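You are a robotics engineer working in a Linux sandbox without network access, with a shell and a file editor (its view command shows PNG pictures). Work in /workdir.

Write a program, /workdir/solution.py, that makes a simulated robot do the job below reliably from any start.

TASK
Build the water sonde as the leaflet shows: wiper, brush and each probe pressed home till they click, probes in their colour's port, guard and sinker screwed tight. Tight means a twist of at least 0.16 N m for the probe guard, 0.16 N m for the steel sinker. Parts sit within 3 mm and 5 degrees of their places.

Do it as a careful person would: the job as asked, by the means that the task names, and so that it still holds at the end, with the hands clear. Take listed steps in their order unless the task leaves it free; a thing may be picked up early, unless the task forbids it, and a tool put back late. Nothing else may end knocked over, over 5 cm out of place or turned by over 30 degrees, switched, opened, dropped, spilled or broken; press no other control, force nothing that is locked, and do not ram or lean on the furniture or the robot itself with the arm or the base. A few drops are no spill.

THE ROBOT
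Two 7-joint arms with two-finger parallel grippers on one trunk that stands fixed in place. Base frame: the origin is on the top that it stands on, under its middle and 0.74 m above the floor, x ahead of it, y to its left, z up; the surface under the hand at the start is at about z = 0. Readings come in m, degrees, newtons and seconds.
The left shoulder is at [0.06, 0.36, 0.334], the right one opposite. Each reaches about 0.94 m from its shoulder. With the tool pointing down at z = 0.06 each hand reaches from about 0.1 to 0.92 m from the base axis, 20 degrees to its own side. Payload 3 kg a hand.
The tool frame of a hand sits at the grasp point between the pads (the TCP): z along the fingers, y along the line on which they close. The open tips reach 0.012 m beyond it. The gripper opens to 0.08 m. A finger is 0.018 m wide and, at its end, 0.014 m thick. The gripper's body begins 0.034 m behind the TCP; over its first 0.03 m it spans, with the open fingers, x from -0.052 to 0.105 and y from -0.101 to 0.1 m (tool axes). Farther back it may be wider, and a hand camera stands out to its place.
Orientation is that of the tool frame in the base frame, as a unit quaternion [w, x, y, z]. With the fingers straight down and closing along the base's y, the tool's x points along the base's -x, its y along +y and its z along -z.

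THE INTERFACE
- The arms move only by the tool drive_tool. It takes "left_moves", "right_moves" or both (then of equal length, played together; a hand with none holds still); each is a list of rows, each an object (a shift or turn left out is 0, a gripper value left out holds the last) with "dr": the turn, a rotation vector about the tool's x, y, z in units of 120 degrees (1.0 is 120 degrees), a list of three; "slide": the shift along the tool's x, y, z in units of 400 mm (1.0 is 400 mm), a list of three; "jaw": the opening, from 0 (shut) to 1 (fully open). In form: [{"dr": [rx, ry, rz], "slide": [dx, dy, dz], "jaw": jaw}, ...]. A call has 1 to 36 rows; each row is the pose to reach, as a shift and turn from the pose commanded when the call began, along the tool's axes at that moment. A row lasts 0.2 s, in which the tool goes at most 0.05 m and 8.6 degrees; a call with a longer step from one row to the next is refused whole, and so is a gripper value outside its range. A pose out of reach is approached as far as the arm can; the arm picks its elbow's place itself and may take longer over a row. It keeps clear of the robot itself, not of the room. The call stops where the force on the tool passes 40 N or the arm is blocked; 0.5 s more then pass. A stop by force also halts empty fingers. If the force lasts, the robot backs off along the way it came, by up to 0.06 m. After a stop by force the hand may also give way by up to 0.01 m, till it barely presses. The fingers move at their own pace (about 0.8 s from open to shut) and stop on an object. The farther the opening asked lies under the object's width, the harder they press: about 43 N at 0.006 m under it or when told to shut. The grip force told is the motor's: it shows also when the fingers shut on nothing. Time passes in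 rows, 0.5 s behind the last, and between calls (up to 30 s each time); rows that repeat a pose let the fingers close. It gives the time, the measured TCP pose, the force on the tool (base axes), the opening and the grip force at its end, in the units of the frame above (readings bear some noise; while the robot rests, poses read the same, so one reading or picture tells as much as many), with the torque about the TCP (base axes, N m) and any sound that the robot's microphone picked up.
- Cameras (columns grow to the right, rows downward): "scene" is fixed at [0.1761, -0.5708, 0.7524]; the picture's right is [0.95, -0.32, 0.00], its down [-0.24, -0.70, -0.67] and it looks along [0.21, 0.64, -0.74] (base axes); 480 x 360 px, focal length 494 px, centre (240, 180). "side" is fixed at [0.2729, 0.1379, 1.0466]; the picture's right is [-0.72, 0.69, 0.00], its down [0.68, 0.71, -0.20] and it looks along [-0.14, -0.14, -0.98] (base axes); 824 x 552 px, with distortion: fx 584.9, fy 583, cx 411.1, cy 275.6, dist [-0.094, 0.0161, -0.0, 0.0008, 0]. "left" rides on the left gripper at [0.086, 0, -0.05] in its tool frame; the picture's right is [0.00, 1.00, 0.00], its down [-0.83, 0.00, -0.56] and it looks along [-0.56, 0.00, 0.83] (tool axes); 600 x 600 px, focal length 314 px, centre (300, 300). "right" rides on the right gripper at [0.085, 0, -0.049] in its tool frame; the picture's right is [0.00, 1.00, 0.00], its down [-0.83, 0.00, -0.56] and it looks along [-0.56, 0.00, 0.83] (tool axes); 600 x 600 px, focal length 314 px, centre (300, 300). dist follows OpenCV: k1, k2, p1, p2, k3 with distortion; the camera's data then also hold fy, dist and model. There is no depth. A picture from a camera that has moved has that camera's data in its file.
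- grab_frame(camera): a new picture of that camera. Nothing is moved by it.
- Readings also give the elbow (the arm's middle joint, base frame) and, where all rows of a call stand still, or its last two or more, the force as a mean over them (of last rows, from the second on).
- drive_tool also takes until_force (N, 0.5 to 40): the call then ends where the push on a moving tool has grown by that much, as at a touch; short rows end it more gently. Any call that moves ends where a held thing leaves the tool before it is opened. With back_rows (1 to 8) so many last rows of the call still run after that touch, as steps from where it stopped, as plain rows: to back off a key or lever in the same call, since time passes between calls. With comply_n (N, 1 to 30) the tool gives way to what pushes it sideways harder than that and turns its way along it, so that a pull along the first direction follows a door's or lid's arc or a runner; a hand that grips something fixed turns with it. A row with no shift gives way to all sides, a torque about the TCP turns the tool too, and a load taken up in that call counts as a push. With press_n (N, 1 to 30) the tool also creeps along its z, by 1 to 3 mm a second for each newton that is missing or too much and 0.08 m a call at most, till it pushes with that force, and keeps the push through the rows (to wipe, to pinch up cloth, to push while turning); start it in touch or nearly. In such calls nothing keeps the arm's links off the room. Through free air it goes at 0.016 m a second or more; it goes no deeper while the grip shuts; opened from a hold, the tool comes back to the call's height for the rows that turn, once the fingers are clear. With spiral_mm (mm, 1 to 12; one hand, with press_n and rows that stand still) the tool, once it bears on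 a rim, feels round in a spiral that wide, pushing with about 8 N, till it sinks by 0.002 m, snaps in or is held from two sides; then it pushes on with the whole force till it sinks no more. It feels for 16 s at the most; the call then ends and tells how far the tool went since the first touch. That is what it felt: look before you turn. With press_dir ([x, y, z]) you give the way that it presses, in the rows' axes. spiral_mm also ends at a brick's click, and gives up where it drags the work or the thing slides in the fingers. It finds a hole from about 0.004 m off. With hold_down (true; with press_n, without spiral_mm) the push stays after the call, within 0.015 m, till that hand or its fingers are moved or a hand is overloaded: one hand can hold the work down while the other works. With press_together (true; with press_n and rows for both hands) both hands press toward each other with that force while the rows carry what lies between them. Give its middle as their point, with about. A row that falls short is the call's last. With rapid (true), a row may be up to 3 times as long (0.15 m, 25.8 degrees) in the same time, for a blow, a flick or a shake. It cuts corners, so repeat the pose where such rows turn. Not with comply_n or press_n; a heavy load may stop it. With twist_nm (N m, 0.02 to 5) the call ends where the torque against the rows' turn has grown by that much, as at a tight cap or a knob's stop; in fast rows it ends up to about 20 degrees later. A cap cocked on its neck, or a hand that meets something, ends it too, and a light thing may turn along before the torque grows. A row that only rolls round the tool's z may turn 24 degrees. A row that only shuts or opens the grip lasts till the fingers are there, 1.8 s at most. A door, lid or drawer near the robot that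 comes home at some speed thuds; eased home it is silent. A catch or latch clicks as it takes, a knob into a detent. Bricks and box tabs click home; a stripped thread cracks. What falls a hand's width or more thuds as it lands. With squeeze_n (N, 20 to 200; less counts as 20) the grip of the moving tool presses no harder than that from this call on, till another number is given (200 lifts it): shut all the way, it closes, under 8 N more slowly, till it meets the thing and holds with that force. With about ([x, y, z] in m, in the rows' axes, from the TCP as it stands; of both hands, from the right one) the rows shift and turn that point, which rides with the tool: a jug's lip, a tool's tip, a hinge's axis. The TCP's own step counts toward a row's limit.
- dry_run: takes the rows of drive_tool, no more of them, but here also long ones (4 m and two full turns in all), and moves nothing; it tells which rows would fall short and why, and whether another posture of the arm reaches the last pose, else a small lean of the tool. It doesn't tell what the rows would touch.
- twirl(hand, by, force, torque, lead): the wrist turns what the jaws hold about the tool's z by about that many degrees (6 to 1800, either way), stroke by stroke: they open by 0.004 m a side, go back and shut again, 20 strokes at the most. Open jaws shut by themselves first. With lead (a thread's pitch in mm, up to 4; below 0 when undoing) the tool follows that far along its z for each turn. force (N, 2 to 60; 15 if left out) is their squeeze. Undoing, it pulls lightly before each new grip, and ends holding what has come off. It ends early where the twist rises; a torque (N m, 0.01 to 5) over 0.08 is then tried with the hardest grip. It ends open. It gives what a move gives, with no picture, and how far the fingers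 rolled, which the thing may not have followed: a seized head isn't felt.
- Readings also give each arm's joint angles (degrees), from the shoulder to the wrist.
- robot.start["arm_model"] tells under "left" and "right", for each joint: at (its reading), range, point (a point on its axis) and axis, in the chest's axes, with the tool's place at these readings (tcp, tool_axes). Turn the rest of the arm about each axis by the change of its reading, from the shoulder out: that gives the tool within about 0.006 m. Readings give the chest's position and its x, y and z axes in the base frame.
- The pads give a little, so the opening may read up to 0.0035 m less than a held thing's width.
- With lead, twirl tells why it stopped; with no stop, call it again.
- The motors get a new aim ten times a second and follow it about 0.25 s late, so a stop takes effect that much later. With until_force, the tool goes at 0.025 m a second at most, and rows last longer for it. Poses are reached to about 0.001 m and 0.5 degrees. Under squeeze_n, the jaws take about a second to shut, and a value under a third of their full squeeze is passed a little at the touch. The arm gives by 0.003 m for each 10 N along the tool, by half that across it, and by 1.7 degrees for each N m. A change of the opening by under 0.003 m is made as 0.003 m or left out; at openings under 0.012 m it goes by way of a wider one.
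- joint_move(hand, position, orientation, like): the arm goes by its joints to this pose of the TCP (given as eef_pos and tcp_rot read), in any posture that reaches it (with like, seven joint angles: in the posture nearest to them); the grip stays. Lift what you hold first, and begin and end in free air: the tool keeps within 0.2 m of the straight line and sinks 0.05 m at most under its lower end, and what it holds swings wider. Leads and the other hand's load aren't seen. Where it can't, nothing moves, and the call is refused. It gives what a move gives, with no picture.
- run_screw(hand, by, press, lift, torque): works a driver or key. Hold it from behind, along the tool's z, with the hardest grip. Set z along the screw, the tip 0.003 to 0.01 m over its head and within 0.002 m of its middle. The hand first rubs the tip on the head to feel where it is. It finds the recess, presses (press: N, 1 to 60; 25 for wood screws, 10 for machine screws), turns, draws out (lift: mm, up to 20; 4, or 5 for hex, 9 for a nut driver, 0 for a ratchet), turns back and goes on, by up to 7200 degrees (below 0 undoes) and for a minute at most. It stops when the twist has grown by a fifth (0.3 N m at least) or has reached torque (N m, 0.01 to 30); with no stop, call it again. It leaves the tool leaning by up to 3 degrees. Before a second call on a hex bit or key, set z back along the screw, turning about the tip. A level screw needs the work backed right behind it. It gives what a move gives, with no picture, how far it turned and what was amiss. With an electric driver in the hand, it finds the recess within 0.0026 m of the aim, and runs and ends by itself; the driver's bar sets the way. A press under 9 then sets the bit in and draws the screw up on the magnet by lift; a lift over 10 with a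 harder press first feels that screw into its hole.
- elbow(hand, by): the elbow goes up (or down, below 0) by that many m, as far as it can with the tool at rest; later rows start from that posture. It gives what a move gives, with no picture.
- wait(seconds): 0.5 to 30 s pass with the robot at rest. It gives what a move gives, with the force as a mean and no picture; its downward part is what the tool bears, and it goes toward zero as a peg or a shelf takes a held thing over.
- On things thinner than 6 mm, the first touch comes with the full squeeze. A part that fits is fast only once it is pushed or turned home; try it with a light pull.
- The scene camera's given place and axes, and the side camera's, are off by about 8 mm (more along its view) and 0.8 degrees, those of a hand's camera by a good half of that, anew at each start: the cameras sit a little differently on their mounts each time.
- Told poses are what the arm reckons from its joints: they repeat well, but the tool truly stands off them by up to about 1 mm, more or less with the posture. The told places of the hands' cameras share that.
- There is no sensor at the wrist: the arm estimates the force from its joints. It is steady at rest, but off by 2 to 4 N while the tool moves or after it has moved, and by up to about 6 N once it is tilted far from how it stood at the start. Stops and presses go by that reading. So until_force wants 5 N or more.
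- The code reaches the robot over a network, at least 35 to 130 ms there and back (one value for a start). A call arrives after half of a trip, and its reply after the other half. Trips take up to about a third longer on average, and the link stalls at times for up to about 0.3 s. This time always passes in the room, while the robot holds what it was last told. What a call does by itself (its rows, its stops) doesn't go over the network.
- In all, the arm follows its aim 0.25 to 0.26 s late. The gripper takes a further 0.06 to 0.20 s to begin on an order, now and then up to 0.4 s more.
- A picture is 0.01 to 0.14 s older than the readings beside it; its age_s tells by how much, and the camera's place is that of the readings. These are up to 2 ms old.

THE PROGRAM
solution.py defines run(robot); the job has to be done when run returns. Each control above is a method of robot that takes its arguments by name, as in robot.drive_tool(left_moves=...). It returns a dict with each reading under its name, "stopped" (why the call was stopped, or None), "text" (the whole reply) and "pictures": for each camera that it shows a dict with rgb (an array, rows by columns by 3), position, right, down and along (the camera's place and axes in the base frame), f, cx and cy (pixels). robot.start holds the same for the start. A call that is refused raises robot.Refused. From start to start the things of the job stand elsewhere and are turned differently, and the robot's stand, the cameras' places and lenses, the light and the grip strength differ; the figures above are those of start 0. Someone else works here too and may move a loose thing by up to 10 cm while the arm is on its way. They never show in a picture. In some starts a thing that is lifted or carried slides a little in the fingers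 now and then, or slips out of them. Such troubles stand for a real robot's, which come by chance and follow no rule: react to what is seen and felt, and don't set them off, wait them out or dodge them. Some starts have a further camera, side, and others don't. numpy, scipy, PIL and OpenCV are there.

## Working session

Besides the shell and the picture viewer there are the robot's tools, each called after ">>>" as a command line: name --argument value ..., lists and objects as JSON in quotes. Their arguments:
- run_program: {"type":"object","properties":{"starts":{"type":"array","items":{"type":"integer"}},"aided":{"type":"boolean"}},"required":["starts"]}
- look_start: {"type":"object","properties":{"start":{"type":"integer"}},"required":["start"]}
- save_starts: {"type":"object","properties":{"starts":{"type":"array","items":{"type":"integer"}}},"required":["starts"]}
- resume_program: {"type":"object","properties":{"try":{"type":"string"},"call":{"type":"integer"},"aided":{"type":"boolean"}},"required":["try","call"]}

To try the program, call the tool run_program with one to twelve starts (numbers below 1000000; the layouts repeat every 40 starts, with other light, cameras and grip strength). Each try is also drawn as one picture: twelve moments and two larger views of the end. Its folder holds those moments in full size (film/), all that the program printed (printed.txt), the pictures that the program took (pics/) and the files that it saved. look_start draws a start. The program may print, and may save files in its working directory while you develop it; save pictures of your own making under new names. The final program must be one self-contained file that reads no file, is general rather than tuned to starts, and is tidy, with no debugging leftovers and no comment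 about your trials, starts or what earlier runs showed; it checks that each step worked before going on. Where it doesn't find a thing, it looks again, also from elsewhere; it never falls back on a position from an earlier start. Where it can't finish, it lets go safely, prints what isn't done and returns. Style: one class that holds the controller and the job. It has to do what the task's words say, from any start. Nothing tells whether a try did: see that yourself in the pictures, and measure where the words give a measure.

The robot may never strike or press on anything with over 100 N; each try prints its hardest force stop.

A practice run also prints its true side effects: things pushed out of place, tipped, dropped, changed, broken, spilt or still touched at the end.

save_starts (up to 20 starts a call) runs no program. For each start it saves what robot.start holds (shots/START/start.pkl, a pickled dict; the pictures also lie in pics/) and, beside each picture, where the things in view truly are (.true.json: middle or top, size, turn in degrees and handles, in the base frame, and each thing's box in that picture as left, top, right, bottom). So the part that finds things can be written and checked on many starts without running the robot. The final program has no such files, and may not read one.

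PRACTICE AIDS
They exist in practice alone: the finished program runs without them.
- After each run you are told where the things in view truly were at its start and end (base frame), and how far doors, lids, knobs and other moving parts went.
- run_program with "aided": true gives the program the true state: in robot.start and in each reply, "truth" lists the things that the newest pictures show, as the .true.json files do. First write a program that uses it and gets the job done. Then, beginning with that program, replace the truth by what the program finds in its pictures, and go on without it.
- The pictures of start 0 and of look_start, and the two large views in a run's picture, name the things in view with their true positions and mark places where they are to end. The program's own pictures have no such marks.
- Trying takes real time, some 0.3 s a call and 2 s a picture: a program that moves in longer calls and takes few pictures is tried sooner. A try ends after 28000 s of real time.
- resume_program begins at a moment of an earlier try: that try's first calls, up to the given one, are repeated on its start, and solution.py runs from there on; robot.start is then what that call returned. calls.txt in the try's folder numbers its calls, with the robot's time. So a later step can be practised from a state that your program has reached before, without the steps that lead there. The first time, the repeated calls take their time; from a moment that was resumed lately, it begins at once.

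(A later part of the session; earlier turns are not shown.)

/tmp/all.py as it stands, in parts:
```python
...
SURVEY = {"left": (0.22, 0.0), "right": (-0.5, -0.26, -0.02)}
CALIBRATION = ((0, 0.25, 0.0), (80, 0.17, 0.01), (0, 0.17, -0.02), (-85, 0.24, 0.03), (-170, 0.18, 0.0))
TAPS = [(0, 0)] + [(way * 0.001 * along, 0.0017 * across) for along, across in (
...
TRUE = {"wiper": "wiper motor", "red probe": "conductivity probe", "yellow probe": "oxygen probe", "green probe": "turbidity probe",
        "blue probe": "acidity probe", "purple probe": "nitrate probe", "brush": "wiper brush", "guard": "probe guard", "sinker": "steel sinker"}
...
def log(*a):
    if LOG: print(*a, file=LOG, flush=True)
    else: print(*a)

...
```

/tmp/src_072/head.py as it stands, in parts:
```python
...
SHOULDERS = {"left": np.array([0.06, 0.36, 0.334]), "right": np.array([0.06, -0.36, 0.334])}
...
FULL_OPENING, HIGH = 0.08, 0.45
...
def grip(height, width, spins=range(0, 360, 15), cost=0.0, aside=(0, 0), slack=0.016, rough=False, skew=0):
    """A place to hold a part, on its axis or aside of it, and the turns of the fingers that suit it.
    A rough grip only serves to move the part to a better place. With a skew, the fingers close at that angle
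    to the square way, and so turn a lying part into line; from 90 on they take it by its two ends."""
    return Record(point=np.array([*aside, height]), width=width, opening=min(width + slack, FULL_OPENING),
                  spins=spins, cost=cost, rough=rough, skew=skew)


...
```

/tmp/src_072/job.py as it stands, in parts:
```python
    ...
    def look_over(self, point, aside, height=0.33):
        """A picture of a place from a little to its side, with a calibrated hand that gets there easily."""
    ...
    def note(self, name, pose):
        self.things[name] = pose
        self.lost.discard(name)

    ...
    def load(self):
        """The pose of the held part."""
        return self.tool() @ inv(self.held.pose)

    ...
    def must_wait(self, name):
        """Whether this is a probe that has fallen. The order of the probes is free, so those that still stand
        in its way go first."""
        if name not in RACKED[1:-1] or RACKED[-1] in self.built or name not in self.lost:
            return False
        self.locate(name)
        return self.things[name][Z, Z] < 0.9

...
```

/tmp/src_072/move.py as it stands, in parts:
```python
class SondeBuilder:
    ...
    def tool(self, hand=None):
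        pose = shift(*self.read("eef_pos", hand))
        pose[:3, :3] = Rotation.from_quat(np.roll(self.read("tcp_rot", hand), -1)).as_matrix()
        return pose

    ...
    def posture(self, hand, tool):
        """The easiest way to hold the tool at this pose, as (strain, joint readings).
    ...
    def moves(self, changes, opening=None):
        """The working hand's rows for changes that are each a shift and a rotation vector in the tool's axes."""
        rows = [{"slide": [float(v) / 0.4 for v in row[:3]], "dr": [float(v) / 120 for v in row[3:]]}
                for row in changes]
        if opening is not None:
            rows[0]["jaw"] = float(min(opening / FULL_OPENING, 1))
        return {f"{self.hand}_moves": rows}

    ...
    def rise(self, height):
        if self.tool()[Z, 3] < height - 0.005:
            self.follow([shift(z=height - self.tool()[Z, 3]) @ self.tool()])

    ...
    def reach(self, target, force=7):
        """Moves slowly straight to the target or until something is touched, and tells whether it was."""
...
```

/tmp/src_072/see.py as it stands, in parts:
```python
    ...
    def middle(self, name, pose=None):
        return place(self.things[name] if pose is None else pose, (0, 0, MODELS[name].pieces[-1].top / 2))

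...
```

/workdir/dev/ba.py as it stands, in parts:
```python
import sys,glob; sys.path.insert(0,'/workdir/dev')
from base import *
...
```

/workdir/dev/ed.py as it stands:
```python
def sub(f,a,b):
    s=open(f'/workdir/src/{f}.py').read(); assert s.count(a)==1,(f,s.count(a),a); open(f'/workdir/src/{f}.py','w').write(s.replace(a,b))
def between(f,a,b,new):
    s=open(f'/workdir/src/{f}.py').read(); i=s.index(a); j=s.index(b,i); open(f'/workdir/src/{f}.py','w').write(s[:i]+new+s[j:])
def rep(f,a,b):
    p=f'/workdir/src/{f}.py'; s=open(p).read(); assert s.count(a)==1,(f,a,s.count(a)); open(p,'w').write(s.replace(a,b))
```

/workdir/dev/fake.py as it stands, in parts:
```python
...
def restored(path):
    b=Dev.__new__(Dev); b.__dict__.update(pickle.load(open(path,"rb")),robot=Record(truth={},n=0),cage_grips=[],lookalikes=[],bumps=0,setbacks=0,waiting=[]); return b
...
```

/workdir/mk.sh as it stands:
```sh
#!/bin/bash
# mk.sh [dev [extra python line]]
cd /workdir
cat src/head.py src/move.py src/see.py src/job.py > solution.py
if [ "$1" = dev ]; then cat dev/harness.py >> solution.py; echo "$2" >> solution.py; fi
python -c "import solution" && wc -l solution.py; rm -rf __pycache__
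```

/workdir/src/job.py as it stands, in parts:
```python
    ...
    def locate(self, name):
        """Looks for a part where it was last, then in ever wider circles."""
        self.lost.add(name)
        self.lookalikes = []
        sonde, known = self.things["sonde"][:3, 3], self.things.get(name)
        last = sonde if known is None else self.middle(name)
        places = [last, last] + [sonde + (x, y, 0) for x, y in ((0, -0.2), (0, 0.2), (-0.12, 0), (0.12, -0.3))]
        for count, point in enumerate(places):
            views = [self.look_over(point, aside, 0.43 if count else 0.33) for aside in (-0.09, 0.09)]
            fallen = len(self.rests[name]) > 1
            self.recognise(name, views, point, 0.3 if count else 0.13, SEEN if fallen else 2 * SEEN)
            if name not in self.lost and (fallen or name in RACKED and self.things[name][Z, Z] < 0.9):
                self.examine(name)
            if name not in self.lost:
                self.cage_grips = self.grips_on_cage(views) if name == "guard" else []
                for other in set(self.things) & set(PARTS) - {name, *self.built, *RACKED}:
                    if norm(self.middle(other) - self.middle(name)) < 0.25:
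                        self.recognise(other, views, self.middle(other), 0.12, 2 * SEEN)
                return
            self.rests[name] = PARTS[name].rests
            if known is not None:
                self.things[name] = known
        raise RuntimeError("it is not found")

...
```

```bash
cd /workdir; cat > /tmp/e5.py <<'EOF'
import sys; sys.path.insert(0,'/workdir/dev')
from ed import *
rep('job','''        """Looks for a part where it was last, then in ever wider circles."""
        self.lost.add(name)
        self.lookalikes = []
        sonde, known = self.things["sonde"][:3, 3], self.things.get(name)
        last = sonde if known is None else self.middle(name)
        places = [last, last] + [sonde + (x, y, 0) for x, y in ((0, -0.2), (0, 0.2), (-0.12, 0), (0.12, -0.3))]
        for count, point in enumerate(places):
''','''        """Looks for a part where it was last, then ever farther from there, as far as the hands reach."""
        self.lost.add(name)
        self.lookalikes, known = [], self.things.get(name)
        last = self.middle("sonde" if known is None else name)
        places = [point for point in SEARCH if any(norm((point - SHOULDERS[hand])[:2]) < 0.85 for hand in self.seats)]
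        for count, point in enumerate([last, last] + sorted(places, key=lambda point: norm(point - last))):
''')
rep('head','''CALIBRATION = (''','''SEARCH = np.array([(x, y, 0) for x in (0.2, 0.5) for y in (-0.95, -0.65, -0.3, 0, 0.3, 0.55)])
CALIBRATION = (''')
EOF
python /tmp/e5.py; awk 'length>120' src/*.py
cat > dev/inject.py <<'EOF'

DROPS = {"guard": 3, "sinker": 3}
RATE = 0.09
class Dev(Dev):
    """Practice only: lets go of carried parts at random, to try the recovery."""
    def drive(s, changes, opening=None, **options):
        left = s.__dict__.setdefault("drops", dict(DROPS))
        if s.held and opening is None and not options and left.get(s.held.name) and (s.armed or 0):
            rng = np.random.default_rng(int(s.reply["time"] * 10) + s.robot.n)
            k = rng.geometric(RATE) - 1
            if k < len(changes):
                name = s.held.name; left[name] -= 1
                rows = s.moves([changes[min(i, len(changes) - 1)] for i in range(k + 2)])
                rows[s.hand + "_moves"][max(k - 1, 0)]["jaw"] = min((s.held.grip.width + 0.03) / 0.08, 1)
                s.reply = s.robot.drive_tool(**rows); s.reply = s.robot.wait(seconds=1)
                log("DROP", name, "at", s.load()[:3, 3].round(3), "grip", s.held.grip.width)
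                s.note(name, s.load()); s.lost.add(name); s.held = None; s.armed = False
                raise Dropped()
        return super().drive(changes, opening, **options)
    armed = True
    def put_down(s):
        super().put_down(); s.armed = True
    def offer(s):
        s.armed = True; super().offer()
    def build_in(s, name):
        while True:
            try: return super().build_in(name)
            except Dropped:
                s.rise(min(s.tool()[Z, 3] + 0.1, HIGH)); t = s.robot.truth.get(TRUE[name], {})
                print("dropped", name, "after call", s.robot.n)
                if s.must_wait(name): return s.waiting.append(name)
class Dropped(Exception): pass
EOF
cat > /tmp/srch.py <<'EOF'
import sys; sys.path.insert(0,'/workdir/dev')
from fake import *
b=restored('/workdir/runs/065_start413/state_55.pkl')
class B(Dev):
    def use(s,h): s.hand=h
    def look_from(s,tool): return s.hand, round(float(s.posture(s.hand,tool)[0]),1)
b.__class__=B
for seats in (['left'],['right']):
    b.seats={h:0 for h in seats}
    for p in SEARCH:
        if any(norm((p - SHOULDERS[hand])[:2]) < 0.85 for hand in seats): print(p,[b.look_over(p,a,0.43) for a in(-.09,.09)])
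EOF
OMP_NUM_THREADS=1 /tmp/py /tmp/srch.py
```

```text
[ 0.2 -0.3  0. ] [('left', 0.4), ('left', 0.3)]
[0.2 0.  0. ] [('left', 0.2), ('left', 0.1)]
[0.2 0.3 0. ] [('left', 0.0), ('left', 0.0)]
[0.2  0.55 0.  ] [('left', 0.1), ('left', 0.1)]
[ 0.5 -0.3  0. ] [('left', 0.2), ('left', 0.2)]
[0.5 0.  0. ] [('left', 0.2), ('left', 0.1)]
[0.5 0.3 0. ] [('left', 0.0), ('left', 0.0)]
[0.5  0.55 0.  ] [('left', 0.0), ('left', 0.1)]
[ 0.2  -0.95  0.  ] [('right', 0.5), ('right', 0.3)]
[ 0.2  -0.65  0.  ] [('right', 0.2), ('right', 0.1)]
[ 0.2 -0.3  0. ] [('right', 0.0), ('right', 0.0)]
[0.2 0.  0. ] [('right', 0.1), ('right', 0.2)]
[0.2 0.3 0. ] [('right', 0.3), ('right', 0.4)]
[ 0.5  -0.95  0.  ] [('right', 0.3), ('right', 0.2)]
[ 0.5  -0.65  0.  ] [('right', 0.7), ('right', 0.7)]
[ 0.5 -0.3  0. ] [('right', 0.0), ('right', 0.0)]
[0.5 0.  0. ] [('right', 0.1), ('right', 0.2)]
[0.5 0.3 0. ] [('right', 0.2), ('right', 0.2)]
```

```bash
cd /workdir; ./mk.sh dev; cat dev/inject.py >> solution.py; python -c "import solution"; rm -rf __pycache__
```

```text
1665 solution.py
```

>>> run_program --starts '[1000,1001,1002,1003,1004,1005,1009,1010]' --aided true

```text
start 1000: the program ran to its end; ended at 1084 s after 658 calls; force stops 0; side effects: none; picture: runs/073_start1000/film.png
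truly, at the start (base frame, m): wiper motor middle [0.17, 0.113, 0.052], turned -76.0 degrees; acidity probe middle [0.206, 0.174, 0.047], turned -76.0 degrees; conductivity probe middle [0.146, 0.211, 0.047], turned -76.0 degrees; oxygen probe middle [0.218, 0.125, 0.047], turned -76.0 degrees; turbidity probe middle [0.158, 0.162, 0.047], turned -76.0 degrees; nitrate probe middle [0.195, 0.222, 0.047], turned -76.0 degrees; wiper brush middle [0.186, -0.161, 0.008], turned 125.0 degrees; probe guard middle [0.354, -0.145, 0.043], turned -6.0 degrees; steel sinker middle [0.207, -0.021, 0.011], turned 79.0 degrees; leaflet middle [0.585, -0.033, 0.133], turned -85.0 degrees; bleed knob middle [0.39, 0.46, 0.01], turned -90.0 degrees; vacuum gauge middle [0.4, 0.55, 0.017], turned -90.0 degrees; extraction cartridge middle [0.295, 0.441, 0.047], turned -90.0 degrees; extraction cartridge middle [0.295, 0.487, 0.047], turned -90.0 degrees; extraction cartridge middle [0.295, 0.533, 0.047], turned -90.0 degrees; extraction cartridge middle [0.295, 0.579, 0.047], turned -90.0 degrees
truly, at the end (base frame, m): wiper motor middle [0.29, 0.0, 0.135], turned -50.0 degrees; acidity probe middle [0.26, 0.0, 0.13], turned 167.0 degrees; conductivity probe middle [0.281, -0.028, 0.13], turned -158.0 degrees; oxygen probe middle [0.313, -0.017, 0.13], turned -138.0 degrees; turbidity probe middle [0.314, 0.017, 0.13], turned -44.0 degrees; nitrate probe middle [0.281, 0.028, 0.13], turned -104.0 degrees; wiper brush middle [0.29, 0.0, 0.176], turned -91.0 degrees; probe guard middle [0.29, 0.0, 0.161], turned 164.0 degrees; steel sinker middle [0.29, 0.0, 0.225], turned 94.0 degrees; leaflet middle [0.604, 0.74, 0.133], turned -90.0 degrees
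Trouble with the yellow probe: it slipped out of the fingers
Trouble with the guard: it slipped out of the fingers
dropped guard after call 331
dropped guard after call 390
dropped sinker after call 500
dropped sinker after call 533
dropped sinker after call 562
The sonde is built.
time 1084.5

start 1001: the program ran to its end; ended at 1073 s after 657 calls; force stops 0; side effects: sn sinker was dropped, not set down; sn guard was dropped, not set down; picture: runs/073_start1001/film.png
truly, at the start (base frame, m): wiper motor middle [0.193, 0.086, 0.052], turned -60.0 degrees; acidity probe middle [0.211, 0.154, 0.047], turned -60.0 degrees; conductivity probe middle [0.143, 0.173, 0.047], turned -60.0 degrees; oxygen probe middle [0.236, 0.111, 0.047], turned -60.0 degrees; turbidity probe middle [0.168, 0.13, 0.047], turned -60.0 degrees; nitrate probe middle [0.187, 0.198, 0.047], turned -60.0 degrees; wiper brush middle [0.132, -0.22, 0.008], turned -68.0 degrees; probe guard middle [0.45, -0.244, 0.043], turned -127.0 degrees; steel sinker middle [0.248, -0.133, 0.011], turned 33.0 degrees; leaflet middle [0.51, 0.127, 0.133], turned -86.0 degrees; bleed knob middle [0.39, 0.46, 0.01], turned -90.0 degrees; extraction cartridge middle [0.295, 0.441, 0.047], turned -90.0 degrees; vacuum gauge middle [0.4, 0.55, 0.017], turned -90.0 degrees; extraction cartridge middle [0.295, 0.487, 0.047], turned -90.0 degrees
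truly, at the end (base frame, m): wiper motor middle [0.29, 0.0, 0.135], turned 29.0 degrees; acidity probe middle [0.26, 0.0, 0.13], turned 166.0 degrees; conductivity probe middle [0.281, -0.028, 0.13], turned -150.0 degrees; oxygen probe middle [0.314, -0.017, 0.13], turned 125.0 degrees; turbidity probe middle [0.313, 0.017, 0.13], turned -33.0 degrees; nitrate probe middle [0.281, 0.027, 0.13], turned -86.0 degrees; wiper brush middle [0.29, 0.0, 0.176], turned -90.0 degrees; probe guard middle [0.29, 0.0, 0.161], turned 3.0 degrees; steel sinker middle [0.29, 0.0, 0.225], turned 119.0 degrees; leaflet middle [0.517, 0.128, 0.133], turned -84.0 degrees
dropped guard after call 210
dropped guard after call 266
dropped guard after call 356
dropped sinker after call 486
dropped sinker after call 518
dropped sinker after call 558
The sonde is built.
time 1073.0

start 1002: the program ran to its end; ended at 1220 s after 692 calls; force stops 0; side effects: sn sinker was dropped, not set down; sn guard was dropped, not set down; picture: runs/073_start1002/film.png
truly, at the start (base frame, m): wiper motor middle [0.134, 0.088, 0.052], turned -112.0 degrees; acidity probe middle [0.199, 0.116, 0.047], turned -112.0 degrees; conductivity probe middle [0.171, 0.181, 0.047], turned -112.0 degrees; oxygen probe middle [0.18, 0.07, 0.047], turned -112.0 degrees; turbidity probe middle [0.152, 0.135, 0.047], turned -112.0 degrees; nitrate probe middle [0.217, 0.162, 0.047], turned -112.0 degrees; wiper brush middle [0.367, -0.378, 0.008], turned -130.0 degrees; probe guard middle [0.453, -0.049, 0.043], turned 28.0 degrees; steel sinker middle [0.285, -0.263, 0.011], turned -150.0 degrees; leaflet middle [0.598, -0.118, 0.133], turned -90.0 degrees; bleed knob middle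 [0.39, 0.36, 0.01], turned -90.0 degrees; extraction cartridge middle [0.295, 0.341, 0.047], turned -90.0 degrees
truly, at the end (base frame, m): wiper motor middle [0.29, -0.1, 0.135], turned -98.0 degrees; acidity probe middle [0.262, -0.1, 0.13], turned -10.0 degrees; conductivity probe middle [0.281, -0.128, 0.13], turned -158.0 degrees; oxygen probe middle [0.313, -0.117, 0.13], turned 147.0 degrees; turbidity probe middle [0.314, -0.083, 0.13], turned -51.0 degrees; nitrate probe middle [0.281, -0.072, 0.13], turned 168.0 degrees; wiper brush middle [0.29, -0.1, 0.176], turned -90.0 degrees; probe guard middle [0.29, -0.1, 0.161], turned 109.0 degrees; steel sinker middle [0.29, -0.1, 0.225], turned -109.0 degrees; leaflet middle [0.604, 0.64, 0.133], turned -90.0 degrees
Trouble with the purple probe: it slipped out of the fingers
Trouble with the brush: it is not where it was
dropped guard after call 287
dropped guard after call 341
Trouble with the guard: it slipped out of the fingers
dropped guard after call 401
dropped sinker after call 530
dropped sinker after call 565
Trouble with the sinker: it slipped out of the fingers
The sonde is built.
time 1220.0

start 1003: the program ran to its end; ended at 1037 s after 611 calls; force stops 0; side effects: none; picture: runs/073_start1003/film.png
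truly, at the start (base frame, m): wiper motor middle [0.285, 0.105, 0.052], turned -56.0 degrees; acidity probe middle [0.298, 0.174, 0.047], turned -56.0 degrees; conductivity probe middle [0.229, 0.187, 0.047], turned -56.0 degrees; oxygen probe middle [0.327, 0.133, 0.047], turned -56.0 degrees; turbidity probe middle [0.257, 0.146, 0.047], turned -56.0 degrees; nitrate probe middle [0.27, 0.215, 0.047], turned -56.0 degrees; wiper brush middle [0.411, -0.022, 0.008], turned 171.0 degrees; probe guard middle [0.31, -0.117, 0.043], turned 71.0 degrees; steel sinker middle [0.418, -0.256, 0.011], turned -75.0 degrees; leaflet middle [0.605, -0.031, 0.133], turned -88.0 degrees; bleed knob middle [0.39, 0.46, 0.01], turned -90.0 degrees; extraction cartridge middle [0.295, 0.441, 0.047], turned -90.0 degrees
truly, at the end (base frame, m): wiper motor middle [0.29, 0.0, 0.135], turned -64.0 degrees; acidity probe middle [0.261, 0.0, 0.13], turned -9.0 degrees; conductivity probe middle [0.281, -0.028, 0.13], turned 35.0 degrees; oxygen probe middle [0.314, -0.017, 0.13], turned -19.0 degrees; turbidity probe middle [0.313, 0.017, 0.13], turned -67.0 degrees; nitrate probe middle [0.281, 0.027, 0.13], turned 52.0 degrees; wiper brush middle [0.29, 0.001, 0.176], turned -90.0 degrees; probe guard middle [0.29, 0.0, 0.161], turned 137.0 degrees; steel sinker middle [0.29, 0.0, 0.225], turned 132.0 degrees; leaflet middle [0.604, 0.74, 0.133], turned -90.0 degrees
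Trouble with the brush: the fingers missed it
dropped sinker after call 328
dropped sinker after call 356
dropped sinker after call 446
The sonde is built.
time 1037.0

start 1004: the program ran to its end; ended at 1269 s after 675 calls; force stops 0; side effects: sn sinker was dropped, not set down; picture: runs/073_start1004/film.png
truly, at the start (base frame, m): wiper motor middle [0.265, 0.188, 0.052], turned -87.0 degrees; acidity probe middle [0.312, 0.24, 0.047], turned -87.0 degrees; conductivity probe middle [0.26, 0.288, 0.047], turned -87.0 degrees; oxygen probe middle [0.315, 0.19, 0.047], turned -87.0 degrees; turbidity probe middle [0.263, 0.238, 0.047], turned -87.0 degrees; nitrate probe middle [0.31, 0.29, 0.047], turned -87.0 degrees; wiper brush middle [0.292, -0.291, 0.008], turned 155.0 degrees; probe guard middle [0.185, -0.171, 0.043], turned 20.0 degrees; steel sinker middle [0.376, -0.227, 0.011], turned 84.0 degrees; leaflet middle [0.511, 0.036, 0.133], turned -97.0 degrees; probe block middle [0.287, 0.239, 0.011], turned -87.0 degrees; extraction cartridge middle [0.295, 0.441, 0.047], turned -90.0 degrees; bleed knob middle [0.39, 0.46, 0.01], turned -90.0 degrees; extraction cartridge middle [0.295, 0.487, 0.047], turned -90.0 degrees; flow valve middle [0.245, 0.441, 0.025], turned -90.0 degrees
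truly, at the end (base frame, m): wiper motor middle [0.29, 0.0, 0.135], turned -15.0 degrees; acidity probe middle [0.261, 0.0, 0.13], turned 165.0 degrees; conductivity probe middle [0.281, -0.028, 0.13], turned -150.0 degrees; oxygen probe middle [0.314, -0.017, 0.13], turned -32.0 degrees; turbidity probe middle [0.314, 0.017, 0.13], turned -51.0 degrees; nitrate probe middle [0.281, 0.027, 0.13], turned -87.0 degrees; wiper brush middle [0.29, 0.0, 0.176], turned -90.0 degrees; probe guard middle [0.29, 0.0, 0.161], turned 179.0 degrees; steel sinker middle [0.388, -0.001, 0.011], turned -163.0 degrees; leaflet middle [0.533, 0.037, 0.133], turned -93.0 degrees; leaflet middle [0.604, 0.74, 0.133], turned -90.0 degrees
dropped guard after call 202
Trouble with the guard: the hand met something on its way down
dropped guard after call 291
Trouble with the guard: the fingers missed it
dropped guard after call 366
dropped sinker after call 469
dropped sinker after call 505
dropped sinker after call 536
Trouble with the sinker: there is no way to take it
Trouble with the sinker: there is no way to take it
Trouble with the sinker: there is no way to take it
Trouble with the sinker: there is no way to take it
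Trouble with the sinker: there is no way to take it
Trouble with the sinker: there is no way to take it
Trouble with the sinker: there is no way to take it
Trouble with the sinker: there is no way to take it
Trouble with the sinker: there is no way to take it
Trouble with the sinker: there is no way to take it
Stopped (sinker: there is no way to take it). Not built in: sinker
time 1269.1

start 1005: the program ran to its end; ended at 888 s after 551 calls; force stops 1, the hardest at 40 N; side effects: none; picture: runs/073_start1005/film.png
truly, at the start (base frame, m): wiper motor middle [0.22, 0.108, 0.052], turned -72.0 degrees; acidity probe middle [0.252, 0.171, 0.047], turned -72.0 degrees; conductivity probe middle [0.189, 0.204, 0.047], turned -72.0 degrees; oxygen probe middle [0.267, 0.123, 0.047], turned -72.0 degrees; turbidity probe middle [0.205, 0.156, 0.047], turned -72.0 degrees; nitrate probe middle [0.237, 0.219, 0.047], turned -72.0 degrees; wiper brush middle [0.385, 0.193, 0.008], turned 69.0 degrees; probe guard middle [0.239, -0.182, 0.043], turned -26.0 degrees; steel sinker middle [0.419, -0.259, 0.011], turned 99.0 degrees; leaflet middle [0.552, 0.097, 0.133], turned -85.0 degrees; bleed knob middle [0.39, 0.46, 0.01], turned -90.0 degrees; extraction cartridge middle [0.295, 0.441, 0.047], turned -90.0 degrees; vacuum gauge middle [0.4, 0.55, 0.017], turned -90.0 degrees; extraction cartridge middle [0.295, 0.487, 0.047], turned -90.0 degrees; extraction cartridge middle [0.295, 0.533, 0.047], turned -90.0 degrees; extraction cartridge middle [0.295, 0.579, 0.047], turned -90.0 degrees
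truly, at the end (base frame, m): wiper motor middle [0.29, 0.0, 0.135], turned 117.0 degrees; acidity probe middle [0.262, 0.0, 0.13], turned -18.0 degrees; conductivity probe middle [0.281, -0.027, 0.13], turned -153.0 degrees; oxygen probe middle [0.313, -0.017, 0.13], turned -63.0 degrees; turbidity probe middle [0.313, 0.017, 0.13], turned -44.0 degrees; nitrate probe middle [0.281, 0.027, 0.13], turned 63.0 degrees; wiper brush middle [0.29, -0.001, 0.176], turned 90.0 degrees; probe guard middle [0.29, 0.0, 0.161], turned 73.0 degrees; steel sinker middle [0.29, 0.0, 0.225], turned 100.0 degrees; leaflet middle [0.604, 0.74, 0.133], turned -90.0 degrees
Trouble with the guard: the hand met something on its way down
dropped guard after call 237
dropped guard after call 295
Trouble with the guard: it slipped out of the fingers
dropped guard after call 351
The sonde is built.
time 887.5

start 1009: the program ran to its end; ended at 1052 s after 617 calls; force stops 0; side effects: none; picture: runs/073_start1009/film.png
truly, at the start (base frame, m): wiper motor middle [0.269, -0.404, 0.052], turned -74.0 degrees; acidity probe middle [0.303, -0.342, 0.047], turned -74.0 degrees; conductivity probe middle [0.241, -0.308, 0.047], turned -74.0 degrees; oxygen probe middle [0.317, -0.39, 0.047], turned -74.0 degrees; turbidity probe middle [0.255, -0.356, 0.047], turned -74.0 degrees; nitrate probe middle [0.289, -0.294, 0.047], turned -74.0 degrees; wiper brush middle [0.383, -0.382, 0.008], turned -70.0 degrees; probe guard middle [0.403, -0.688, 0.043], turned -82.0 degrees; steel sinker middle [0.248, -0.694, 0.011], turned 115.0 degrees; probe block middle [0.279, -0.349, 0.011], turned -74.0 degrees; leaflet middle [0.604, -0.55, 0.133], turned -90.0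 degrees; vacuum gauge middle [0.4, 0.0, 0.017], turned -90.0 degrees; bleed knob middle [0.39, -0.09, 0.01], turned -90.0 degrees; leaflet middle [0.604, 0.19, 0.133], turned -90.0 degrees; extraction cartridge middle [0.295, -0.109, 0.047], turned -90.0 degrees; extraction cartridge middle [0.295, -0.063, 0.047], turned -90.0 degrees
truly, at the end (base frame, m): wiper motor middle [0.29, -0.55, 0.135], turned 16.0 degrees; acidity probe middle [0.261, -0.55, 0.13], turned -98.0 degrees; conductivity probe middle [0.281, -0.578, 0.13], turned 164.0 degrees; oxygen probe middle [0.313, -0.567, 0.13], turned -65.0 degrees; turbidity probe middle [0.314, -0.533, 0.13], turned -11.0 degrees; nitrate probe middle [0.281, -0.523, 0.13], turned -128.0 degrees; wiper brush middle [0.291, -0.549, 0.176], turned -90.0 degrees; probe guard middle [0.29, -0.55, 0.161], turned -147.0 degrees; steel sinker middle [0.29, -0.55, 0.225], turned -174.0 degrees
Trouble with the wiper: it slipped out of the fingers
Trouble with the wiper: it is not where it was
Trouble with the red probe: it is not where it was
dropped guard after call 307
dropped guard after call 363
Trouble with the guard: it slipped out of the fingers
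dropped guard after call 454
The sonde is built.
time 1051.9

start 1010: the program ran to its end; ended at 493 s after 291 calls; force stops 0; side effects: none; picture: runs/073_start1010/film.png
truly, at the start (base frame, m): wiper motor middle [0.177, 0.249, 0.052], turned -120.0 degrees; acidity probe middle [0.245, 0.268, 0.047], turned -120.0 degrees; conductivity probe middle [0.226, 0.336, 0.047], turned -120.0 degrees; oxygen probe middle [0.22, 0.224, 0.047], turned -120.0 degrees; turbidity probe middle [0.201, 0.292, 0.047], turned -120.0 degrees; nitrate probe middle [0.27, 0.311, 0.047], turned -120.0 degrees; wiper brush middle [0.48, -0.291, 0.008], turned -146.0 degrees; probe guard middle [0.318, -0.115, 0.043], turned 161.0 degrees; steel sinker middle [0.193, -0.217, 0.011], turned 64.0 degrees; leaflet middle [0.483, 0.201, 0.133], turned -80.0 degrees; extraction cartridge middle [0.295, 0.541, 0.047], turned -90.0 degrees; bleed knob middle [0.39, 0.56, 0.01], turned -90.0 degrees; extraction cartridge middle [0.295, 0.587, 0.047], turned -90.0 degrees; probe block middle [0.223, 0.28, 0.011], turned -120.0 degrees; flow valve middle [0.245, 0.541, 0.025], turned -90.0 degrees; extraction cartridge middle [0.295, 0.633, 0.047], turned -90.0 degrees
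truly, at the end (base frame, m): wiper motor middle [0.29, 0.1, 0.135], turned 161.0 degrees; acidity probe middle [0.261, 0.1, 0.13], turned 115.0 degrees; conductivity probe middle [0.281, 0.072, 0.13], turned 131.0 degrees; oxygen probe middle [0.313, 0.085, 0.13], turned 130.0 degrees; turbidity probe middle [0.314, 0.118, 0.13], turned -39.0 degrees; nitrate probe middle [0.281, 0.127, 0.13], turned -148.0 degrees; wiper brush middle [0.29, 0.1, 0.176], turned 90.0 degrees; probe guard middle [0.357, -0.015, 0.054], turned 89.0 degrees; steel sinker middle [0.193, -0.217, 0.011], turned 64.0 degrees; extraction cartridge middle [0.295, 0.679, 0.047], turned -90.0 degrees; extraction cartridge middle [0.295, 0.633, 0.047], turned -90.0 degrees; vacuum gauge middle [0.4, 0.65, 0.017], turned -90.0 degrees; extraction cartridge middle [0.295, 0.587, 0.047], turned -90.0 degrees
dropped guard after call 201
Trouble with the guard: a pose is out of reach
Trouble with the guard: a pose is out of reach
Trouble with the guard: a pose is out of reach
Trouble with the guard: a pose is out of reach
Trouble with the guard: a pose is out of reach
Trouble with the guard: a pose is out of reach
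Trouble with the guard: a pose is out of reach
Trouble with the guard: a pose is out of reach
Trouble with the guard: a pose is out of reach
Trouble with the guard: a pose is out of reach
Stopped (guard: a pose is out of reach). Not built in: guard, sinker
time 493.4
```

```bash
cd /workdir; ./mk.sh; grep -n "DROP" runs/073_start1010/log.txt; awk '/DROP/{f=1} f' runs/073_start1010/log.txt | cut -c1-330 | head -50
```

```text
1576 solution.py
196:DROP guard at [ 0.303 -0.179  0.45 ] grip 0.0315
DROP guard at [ 0.303 -0.179  0.45 ] grip 0.0315
note guard [ 0.3031 -0.1786  0.4501] err[-41.3 -99.3 396.2] yaw 78.9 true 89.0 tilt 143
===== guard after call 201
plan sinker 0 left tilt 0 w 0.042 skew 0 cost 3.7 10.0s
  #202 t352.0 r 1  p[0.3256 -0.0624 0.4495] F[-1 -0 2] Tz0.20 g0.0611 q[11 -20 36 116 -1 99 -35]
  #203 t355.0 r JM  p[0.3776 -0.1791 0.4495] F[-3 -1 2] Tz0.11 g0.0611 q[85 -40 -40 127 -22 96 10]
  #205 t356.4 r 2  p[0.3778 -0.1797 0.5306] F[-1 -1 -1] Tz0.13 g0.0611 q[86 -37 -37 114 -20 107 9]
  #206 t358.1 r 6  p[0.3770 -0.1792 0.3297] F[-1 -1 0] Tz0.12 g0.0801 q[84 -39 -47 142 -27 80 11]
  #208 t360.1 r 5  p[0.3772 -0.1799 0.5300] F[-2 -0 -0] Tz0.09 g0.0801 q[86 -37 -37 114 -20 107 8]
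  #209 t361.9 r 6  p[0.3779 -0.1793 0.3297] F[-2 -2 2] Tz0.02 g0.0801 q[84 -39 -47 142 -27 80 11]
RECOVER
  #210 t363.1 r 3  p[0.3768 -0.1789 0.4301] F[-0 -2 2] Tz0.16 g0.0801 q[84 -41 -40 130 -23 94 11]
plan sinker 0 left tilt 0 w 0.042 skew 0 cost 3.7 6.0s
  #212 t369.8 r 3  p[0.3777 -0.1792 0.5300] F[-2 -0 0] Tz0.06 g0.0801 q[86 -37 -37 114 -20 107 9]
  #213 t371.5 r 6  p[0.3777 -0.1793 0.3291] F[-3 -2 1] Tz0.23 g0.0801 q[84 -39 -47 142 -27 80 11]
  #214 t372.7 r 3  p[0.3778 -0.1798 0.4501] F[-2 -2 1] Tz0.04 g0.0801 q[85 -40 -39 127 -22 96 10]
  #215 t373.4 r JM  p[0.3784 -0.1792 0.4503] F[-2 -2 1] Tz0.03 g0.0801 q[85 -40 -40 127 -22 96 10]
  #217 t374.9 r 2  p[0.3780 -0.1798 0.5299] F[-2 -2 0] Tz-0.08 g0.0801 q[86 -37 -37 114 -20 107 9]
  #218 t376.6 r 6  p[0.3771 -0.1785 0.3302] F[1 -1 2] Tz0.01 g0.0801 q[84 -39 -47 142 -27 80 11]
RECOVER
  #219 t377.8 r 3  p[0.3771 -0.1786 0.4296] F[-2 -1 1] Tz0.17 g0.0801 q[85 -41 -40 130 -23 94 11]
plan sinker 0 left tilt 0 w 0.042 skew 0 cost 3.7 5.2s
  #221 t384.4 r 3  p[0.3765 -0.1788 0.5303] F[-0 -1 -0] Tz-0.02 g0.0801 q[86 -37 -37 114 -20 107 9]
  #222 t386.1 r 6  p[0.3784 -0.1792 0.3296] F[-0 -2 2] Tz0.02 g0.0801 q[84 -39 -47 142 -27 80 11]
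  #223 t387.3 r 3  p[0.3782 -0.1798 0.4502] F[-1 -2 -0] Tz0.04 g0.0801 q[85 -40 -40 127 -23 96 10]
  #224 t388.1 r JM  p[0.3782 -0.1797 0.4499] F[-2 -1 -0] Tz0.00 g0.0801 q[85 -40 -40 127 -22 96 10]
  #226 t389.5 r 2  p[0.3777 -0.1798 0.5302] F[-1 -1 -0] Tz-0.07 g0.0801 q[86 -37 -37 114 -20 107 9]
  #227 t391.2 r 6  p[0.3776 -0.1780 0.3298] F[-1 -1 1] Tz0.07 g0.0801 q[84 -39 -47 142 -27 79 11]
RECOVER
  #228 t392.5 r 3  p[0.3772 -0.1787 0.4301] F[-2 -2 1] Tz0.11 g0.0801 q[85 -41 -40 130 -23 94 11]
plan sinker 0 left tilt 0 w 0.042 skew 0 cost 3.7 13.6s
  #230 t399.1 r 3  p[0.3777 -0.1786 0.5301] F[-0 -1 0] Tz-0.03 g0.0801 q[86 -37 -37 114 -20 107 9]
  #231 t400.8 r 6  p[0.3777 -0.1790 0.3293] F[-0 -1 2] Tz0.14 g0.0801 q[84 -39 -47 142 -27 80 11]
  #232 t402.0 r 3  p[0.3774 -0.1789 0.4502] F[-2 -1 0] Tz0.02 g0.0801 q[85 -40 -40 127 -23 96 10]
  #233 t402.8 r JM  p[0.3776 -0.1790 0.4500] F[-2 -1 1] Tz0.08 g0.0801 q[85 -40 -40 127 -22 97 10]
  #235 t404.2 r 2  p[0.3778 -0.1798 0.5299] F[-1 -2 1] Tz0.09 g0.0801 q[86 -37 -37 114 -20 107 9]
  #236 t405.9 r 6  p[0.3771 -0.1783 0.3297] F[-3 -1 0] Tz0.02 g0.0801 q[84 -39 -47 142 -27 80 12]
RECOVER
  #237 t407.1 r 3  p[0.3774 -0.1796 0.4305] F[-2 -1 1] Tz0.05 g0.0801 q[84 -40 -40 130 -23 94 11]
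plan sinker 0 left tilt 0 w 0.042 skew 0 cost 3.7 5.0s
  #239 t413.4 r 3  p[0.3774 -0.1793 0.5297] F[-1 -1 0] Tz0.02 g0.0801 q[86 -37 -37 114 -20 107 9]
  #240 t415.1 r 6  p[0.3776 -0.1789 0.3299] F[-1 -1 0] Tz0.08 g0.0801 q[84 -39 -47 142 -27 80 11]
  #241 t416.3 r 3  p[0.3779 -0.1788 0.4501] F[-0 -1 -0] Tz0.01 g0.0801 q[85 -40 -40 127 -22 96 10]
  #242 t417.1 r JM  p[0.3780 -0.1786 0.4499] F[-1 -1 -0] Tz0.02 g0.0801 q[85 -40 -40 127 -22 96 10]
  #244 t418.5 r 2  p[0.3777 -0.1793 0.5303] F[-1 -2 0] Tz0.07 g0.0801 q[86 -37 -37 114 -20 107 9]
  #245 t420.2 r 6  p[0.3782 -0.1801 0.3300] F[-1 -3 0] Tz0.01 g0.0801 q[84 -39 -47 142 -27 80 11]
RECOVER
  #246 t421.4 r 3  p[0.3778 -0.1808 0.4303] F[-0 -1 -1] Tz0.01 g0.0801 q[84 -40 -40 130 -23 94 10]
plan sinker 0 left tilt 0 w 0.042 skew 0 cost 3.7 4.8s
  #248 t427.7 r 3  p[0.3774 -0.1805 0.5300] F[1 -1 -0] Tz0.07 g0.0801 q[86 -37 -37 113 -20 107 8]
```

```bash
cd /workdir; grep -v "^  #[0-9]* t" runs/073_start1004/log.txt | awk '/DROP/{f=1} f' | grep -v "^find" | cut -c1-170 | head -90; grep -H leant runs/073_*/log.txt | cut -c1-330
```

```text
DROP guard at [ 0.154 -0.129  0.083] grip 0.0315
note guard [ 0.1536 -0.1288  0.0835] err[5.4 26.2 45.4] yaw -68.0 true -44.0 tilt 143
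===== guard after call 202
plan sinker 0 left tilt 0 w 0.042 skew 0 cost 2.6 4.0s
note guard [ 0.1433 -0.1856  0.107 ] err[-0.7 0.7 0.7] yaw -44.6 true -44.0 tilt 143
note guard [ 0.1421 -0.1867  0.1046] err[-2.3 0.1 -2.2] yaw -44.6 true -44.0 tilt 143
note sinker [ 0.3748 -0.2265  0.    ] err[-1.2 0.5 0.0] yaw 0.0 true 84.0 tilt 0
plan guard 0 None 0.0s
plan guard 3 None 0.2s
plan guard 12 right tilt -110 w 0.0125 skew 0 cost 10.6 1.7s
hover guard #225 r0.33 d [-1.6  0.4  0. ] err[-4.2 0.2 -2.2] yaw -45.3 true -44.0 tilt 143
RECOVER
plan sinker 0 right tilt -12 w 0.042 skew 0 cost 3.3 15.1s
note guard [ 0.1233 -0.2226  0.107 ] err[1.4 0.5 0.7] yaw -14.6 true -58.0 tilt 143
note guard [ 0.1216 -0.2224  0.1044] err[-0.3 0.4 -1.9] yaw -15.0 true -58.0 tilt 143
note sinker [ 0.377  -0.2291  0.    ] err[1.0 -2.1 0.0] yaw 0.0 true 84.0 tilt 0
plan guard 0 None 0.0s
plan guard 3 right tilt -92 w 0.0125 skew 0 cost 15.1 2.2s
plan guard 12 left tilt 92 w 0.0125 skew 0 cost 6.9 1.1s
hover guard #260 r0.59 d [-0.3 -0.1  0. ] err[-0.5 0.8 -1.9] yaw -14.3 true -58.0 tilt 143
note guard [ 0.1252 -0.1799  0.0406] err[0.7 0.0 -2.0] yaw -0.1 true -90.0 tilt 89
note guard [ 0.1237 -0.1841  0.0421] err[-0.8 0.7 -0.9] yaw -0.2 true -90.0 tilt 90
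note sinker [ 0.3756 -0.2255  0.    ] err[-0.4 1.5 0.0] yaw 0.0 true 84.0 tilt 0
plan guard 0 None 0.0s
plan guard 3 left tilt 45 w 0.0315 skew 0 cost 5.5 1.1s
hover guard #282 r0.60 d [-0.5 -0.4  0. ] err[-1.3 0.6 -0.9] yaw 0.1 true -90.0 tilt 90
DROP guard at [ 0.135 -0.115  0.091] grip 0.0315
note guard [ 0.1348 -0.1154  0.0914] err[-26.7 35.8 51.5] yaw -37.6 true -62.0 tilt 138
===== guard after call 291
plan sinker 0 left tilt 0 w 0.042 skew 0 cost 2.6 6.2s
note guard [ 0.1751 -0.1948  0.107 ] err[0.2 0.9 0.7] yaw -6.2 true -63.0 tilt 143
note guard [ 0.2348 -0.2013  0.0243] err[-18.0 2.6 22.9] yaw 174.4 true -63.0 tilt 143
note sinker [ 0.3755 -0.2255  0.    ] err[-0.5 1.5 0.0] yaw 0.0 true 84.0 tilt 0
plan guard 0 None 0.0s
plan guard 3 left tilt 25 w 0.0315 skew 0 cost 5.3 1.8s
hover guard #309 r0.70 d [ 0.1 -0.3  0. ] err[-18.0 2.3 22.9] yaw 174.3 true -63.0 tilt 143
RECOVER
plan sinker 0 left tilt 0 w 0.042 skew 0 cost 2.6 6.8s
note guard [ 0.1745 -0.195   0.107 ] err[-0.3 1.2 0.7] yaw -5.6 true -63.0 tilt 143
note guard [ 0.1748 -0.1948  0.107 ] err[0.1 1.8 0.7] yaw -4.9 true -63.0 tilt 143
note sinker [ 0.3756 -0.2251  0.    ] err[-0.4 1.9 0.0] yaw 0.0 true 84.0 tilt 0
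plan guard 0 None 0.0s
plan guard 3 right tilt -92 w 0.0125 skew 0 cost 15.0 0.6s
plan guard 12 left tilt 92 w 0.0125 skew 0 cost 5.8 0.9s
hover guard #335 r0.63 d [-0.1 -0.7  0. ] err[0.0 1.3 0.7] yaw -4.7 true -63.0 tilt 143
note guard [ 0.1448 -0.1336  0.0429] err[-0.8 0.3 0.0] yaw -44.8 true -135.0 tilt 90
note guard [ 0.1424 -0.1352  0.0421] err[-0.9 0.8 -0.9] yaw -44.6 true -135.0 tilt 90
note sinker [ 0.376  -0.2257  0.    ] err[-0.0 1.3 0.0] yaw 0.0 true 84.0 tilt 0
plan guard 0 None 0.0s
plan guard 3 left tilt 35 w 0.0315 skew 0 cost 5.2 1.2s
hover guard #357 r0.66 d [0.1 0.1 0. ] err[-0.9 0.9 -0.9] yaw -44.6 true -135.0 tilt 90
DROP guard at [ 0.172 -0.159  0.061] grip 0.0315
note guard [ 0.1718 -0.1588  0.0607] err[9.4 -42.8 52.4] yaw -75.8 true 98.0 tilt 0
===== guard after call 366
plan sinker 0 left tilt 0 w 0.042 skew 0 cost 2.6 4.0s
note guard [ 0.17   -0.1457  0.    ] err[0.0 0.3 -0.5] yaw 0.0 true 98.0 tilt 0
note guard [ 0.1698 -0.1455  0.    ] err[-0.2 0.5 -0.5] yaw 0.0 true 98.0 tilt 0
note sinker [ 0.376  -0.2252  0.    ] err[0.0 1.8 0.0] yaw 0.0 true 84.0 tilt 0
plan guard 0 left tilt 0 w 0.0315 skew 0 cost 1.6 1.7s
hover guard #388 r0.80 d [ 0.4 -0.1  0. ] err[0.3 0.3 -0.5] yaw 0.0 true 98.0 tilt 0
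held guard #397 r0.44 d [ 0.2  0.  -0.5] err[0.1 0.5 -1.2] yaw 80.7 true 179.0 tilt 0
note guard [0.2893 0.0014 0.0992] err[-0.5 1.1 -0.3] yaw 80.9 true 179.0 tilt 0
===== sinker after call 452
note sinker [ 0.3753 -0.2264  0.    ] err[-0.7 0.6 0.0] yaw 0.0 true 84.0 tilt 0
plan sinker 0 left tilt 0 w 0.042 skew 0 cost 2.6 6.9s
hover sinker #461 r0.47 d [ 0.9 -0.5  0. ] err[0.2 0.1 0.0] yaw 0.0 true 84.0 tilt 0
DROP sinker at [ 0.338 -0.107  0.2  ] grip 0.042
note sinker [ 0.3381 -0.1068  0.2   ] err[-26.1 -15.1 200.0] yaw -148.4 true -48.0 tilt 0
===== sinker after call 469
note sinker [ 0.3631 -0.0914  0.    ] err[-0.9 0.6 0.0] yaw 0.0 true -48.0 tilt 0
note sinker [ 0.3638 -0.0917  0.    ] err[-0.2 0.3 0.0] yaw 0.0 true -48.0 tilt 0
plan sinker 0 right tilt 0 w 0.042 skew 0 cost 5.4 5.1s
hover sinker #497 r0.38 d [0.  0.2 0. ] err[-0.2 0.4 0.0] yaw 0.0 true -48.0 tilt 0
DROP sinker at [ 0.363 -0.092  0.25 ] grip 0.042
note sinker [ 0.3632 -0.0922  0.2497] err[-7.8 -3.2 249.7] yaw -0.0 true -48.0 tilt 0
===== sinker after call 505
note sinker [ 0.3709 -0.09    0.    ] err[-0.1 -1.0 0.0] yaw 0.0 true -48.0 tilt 0
note sinker [ 0.3698 -0.0885  0.    ] err[-1.2 0.5 0.0] yaw 0.0 true -48.0 tilt 0
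plan sinker 0 right tilt 0 w 0.042 skew 0 cost 8.3 4.1s
hover sinker #527 r0.41 d [0.1 0.  0. ] err[-1.0 0.6 0.0] yaw 0.0 true -48.0 tilt 0
DROP sinker at [ 0.353 -0.038  0.25 ] grip 0.042
note sinker [ 0.3532 -0.0378  0.2499] err[-35.2 -36.4 249.9] yaw 79.8 true -163.0 tilt 0
===== sinker after call 536
note sinker [ 0.3892 -0.0018  0.    ] err[1.2 -0.8 0.0] yaw 0.0 true -163.0 tilt 0
note sinker [ 0.3878 -0.0004  0.    ] err[-0.2 0.6 0.0] yaw 0.0 true -163.0 tilt 0
plan sinker 0 None 3.0s
plan sinker 4 None 4.3s
plan sinker 14 None 5.3s
RECOVER
note sinker [ 0.3881 -0.0021  0.    ] err[0.1 -1.1 0.0] yaw 0.0 true -163.0 tilt 0
```

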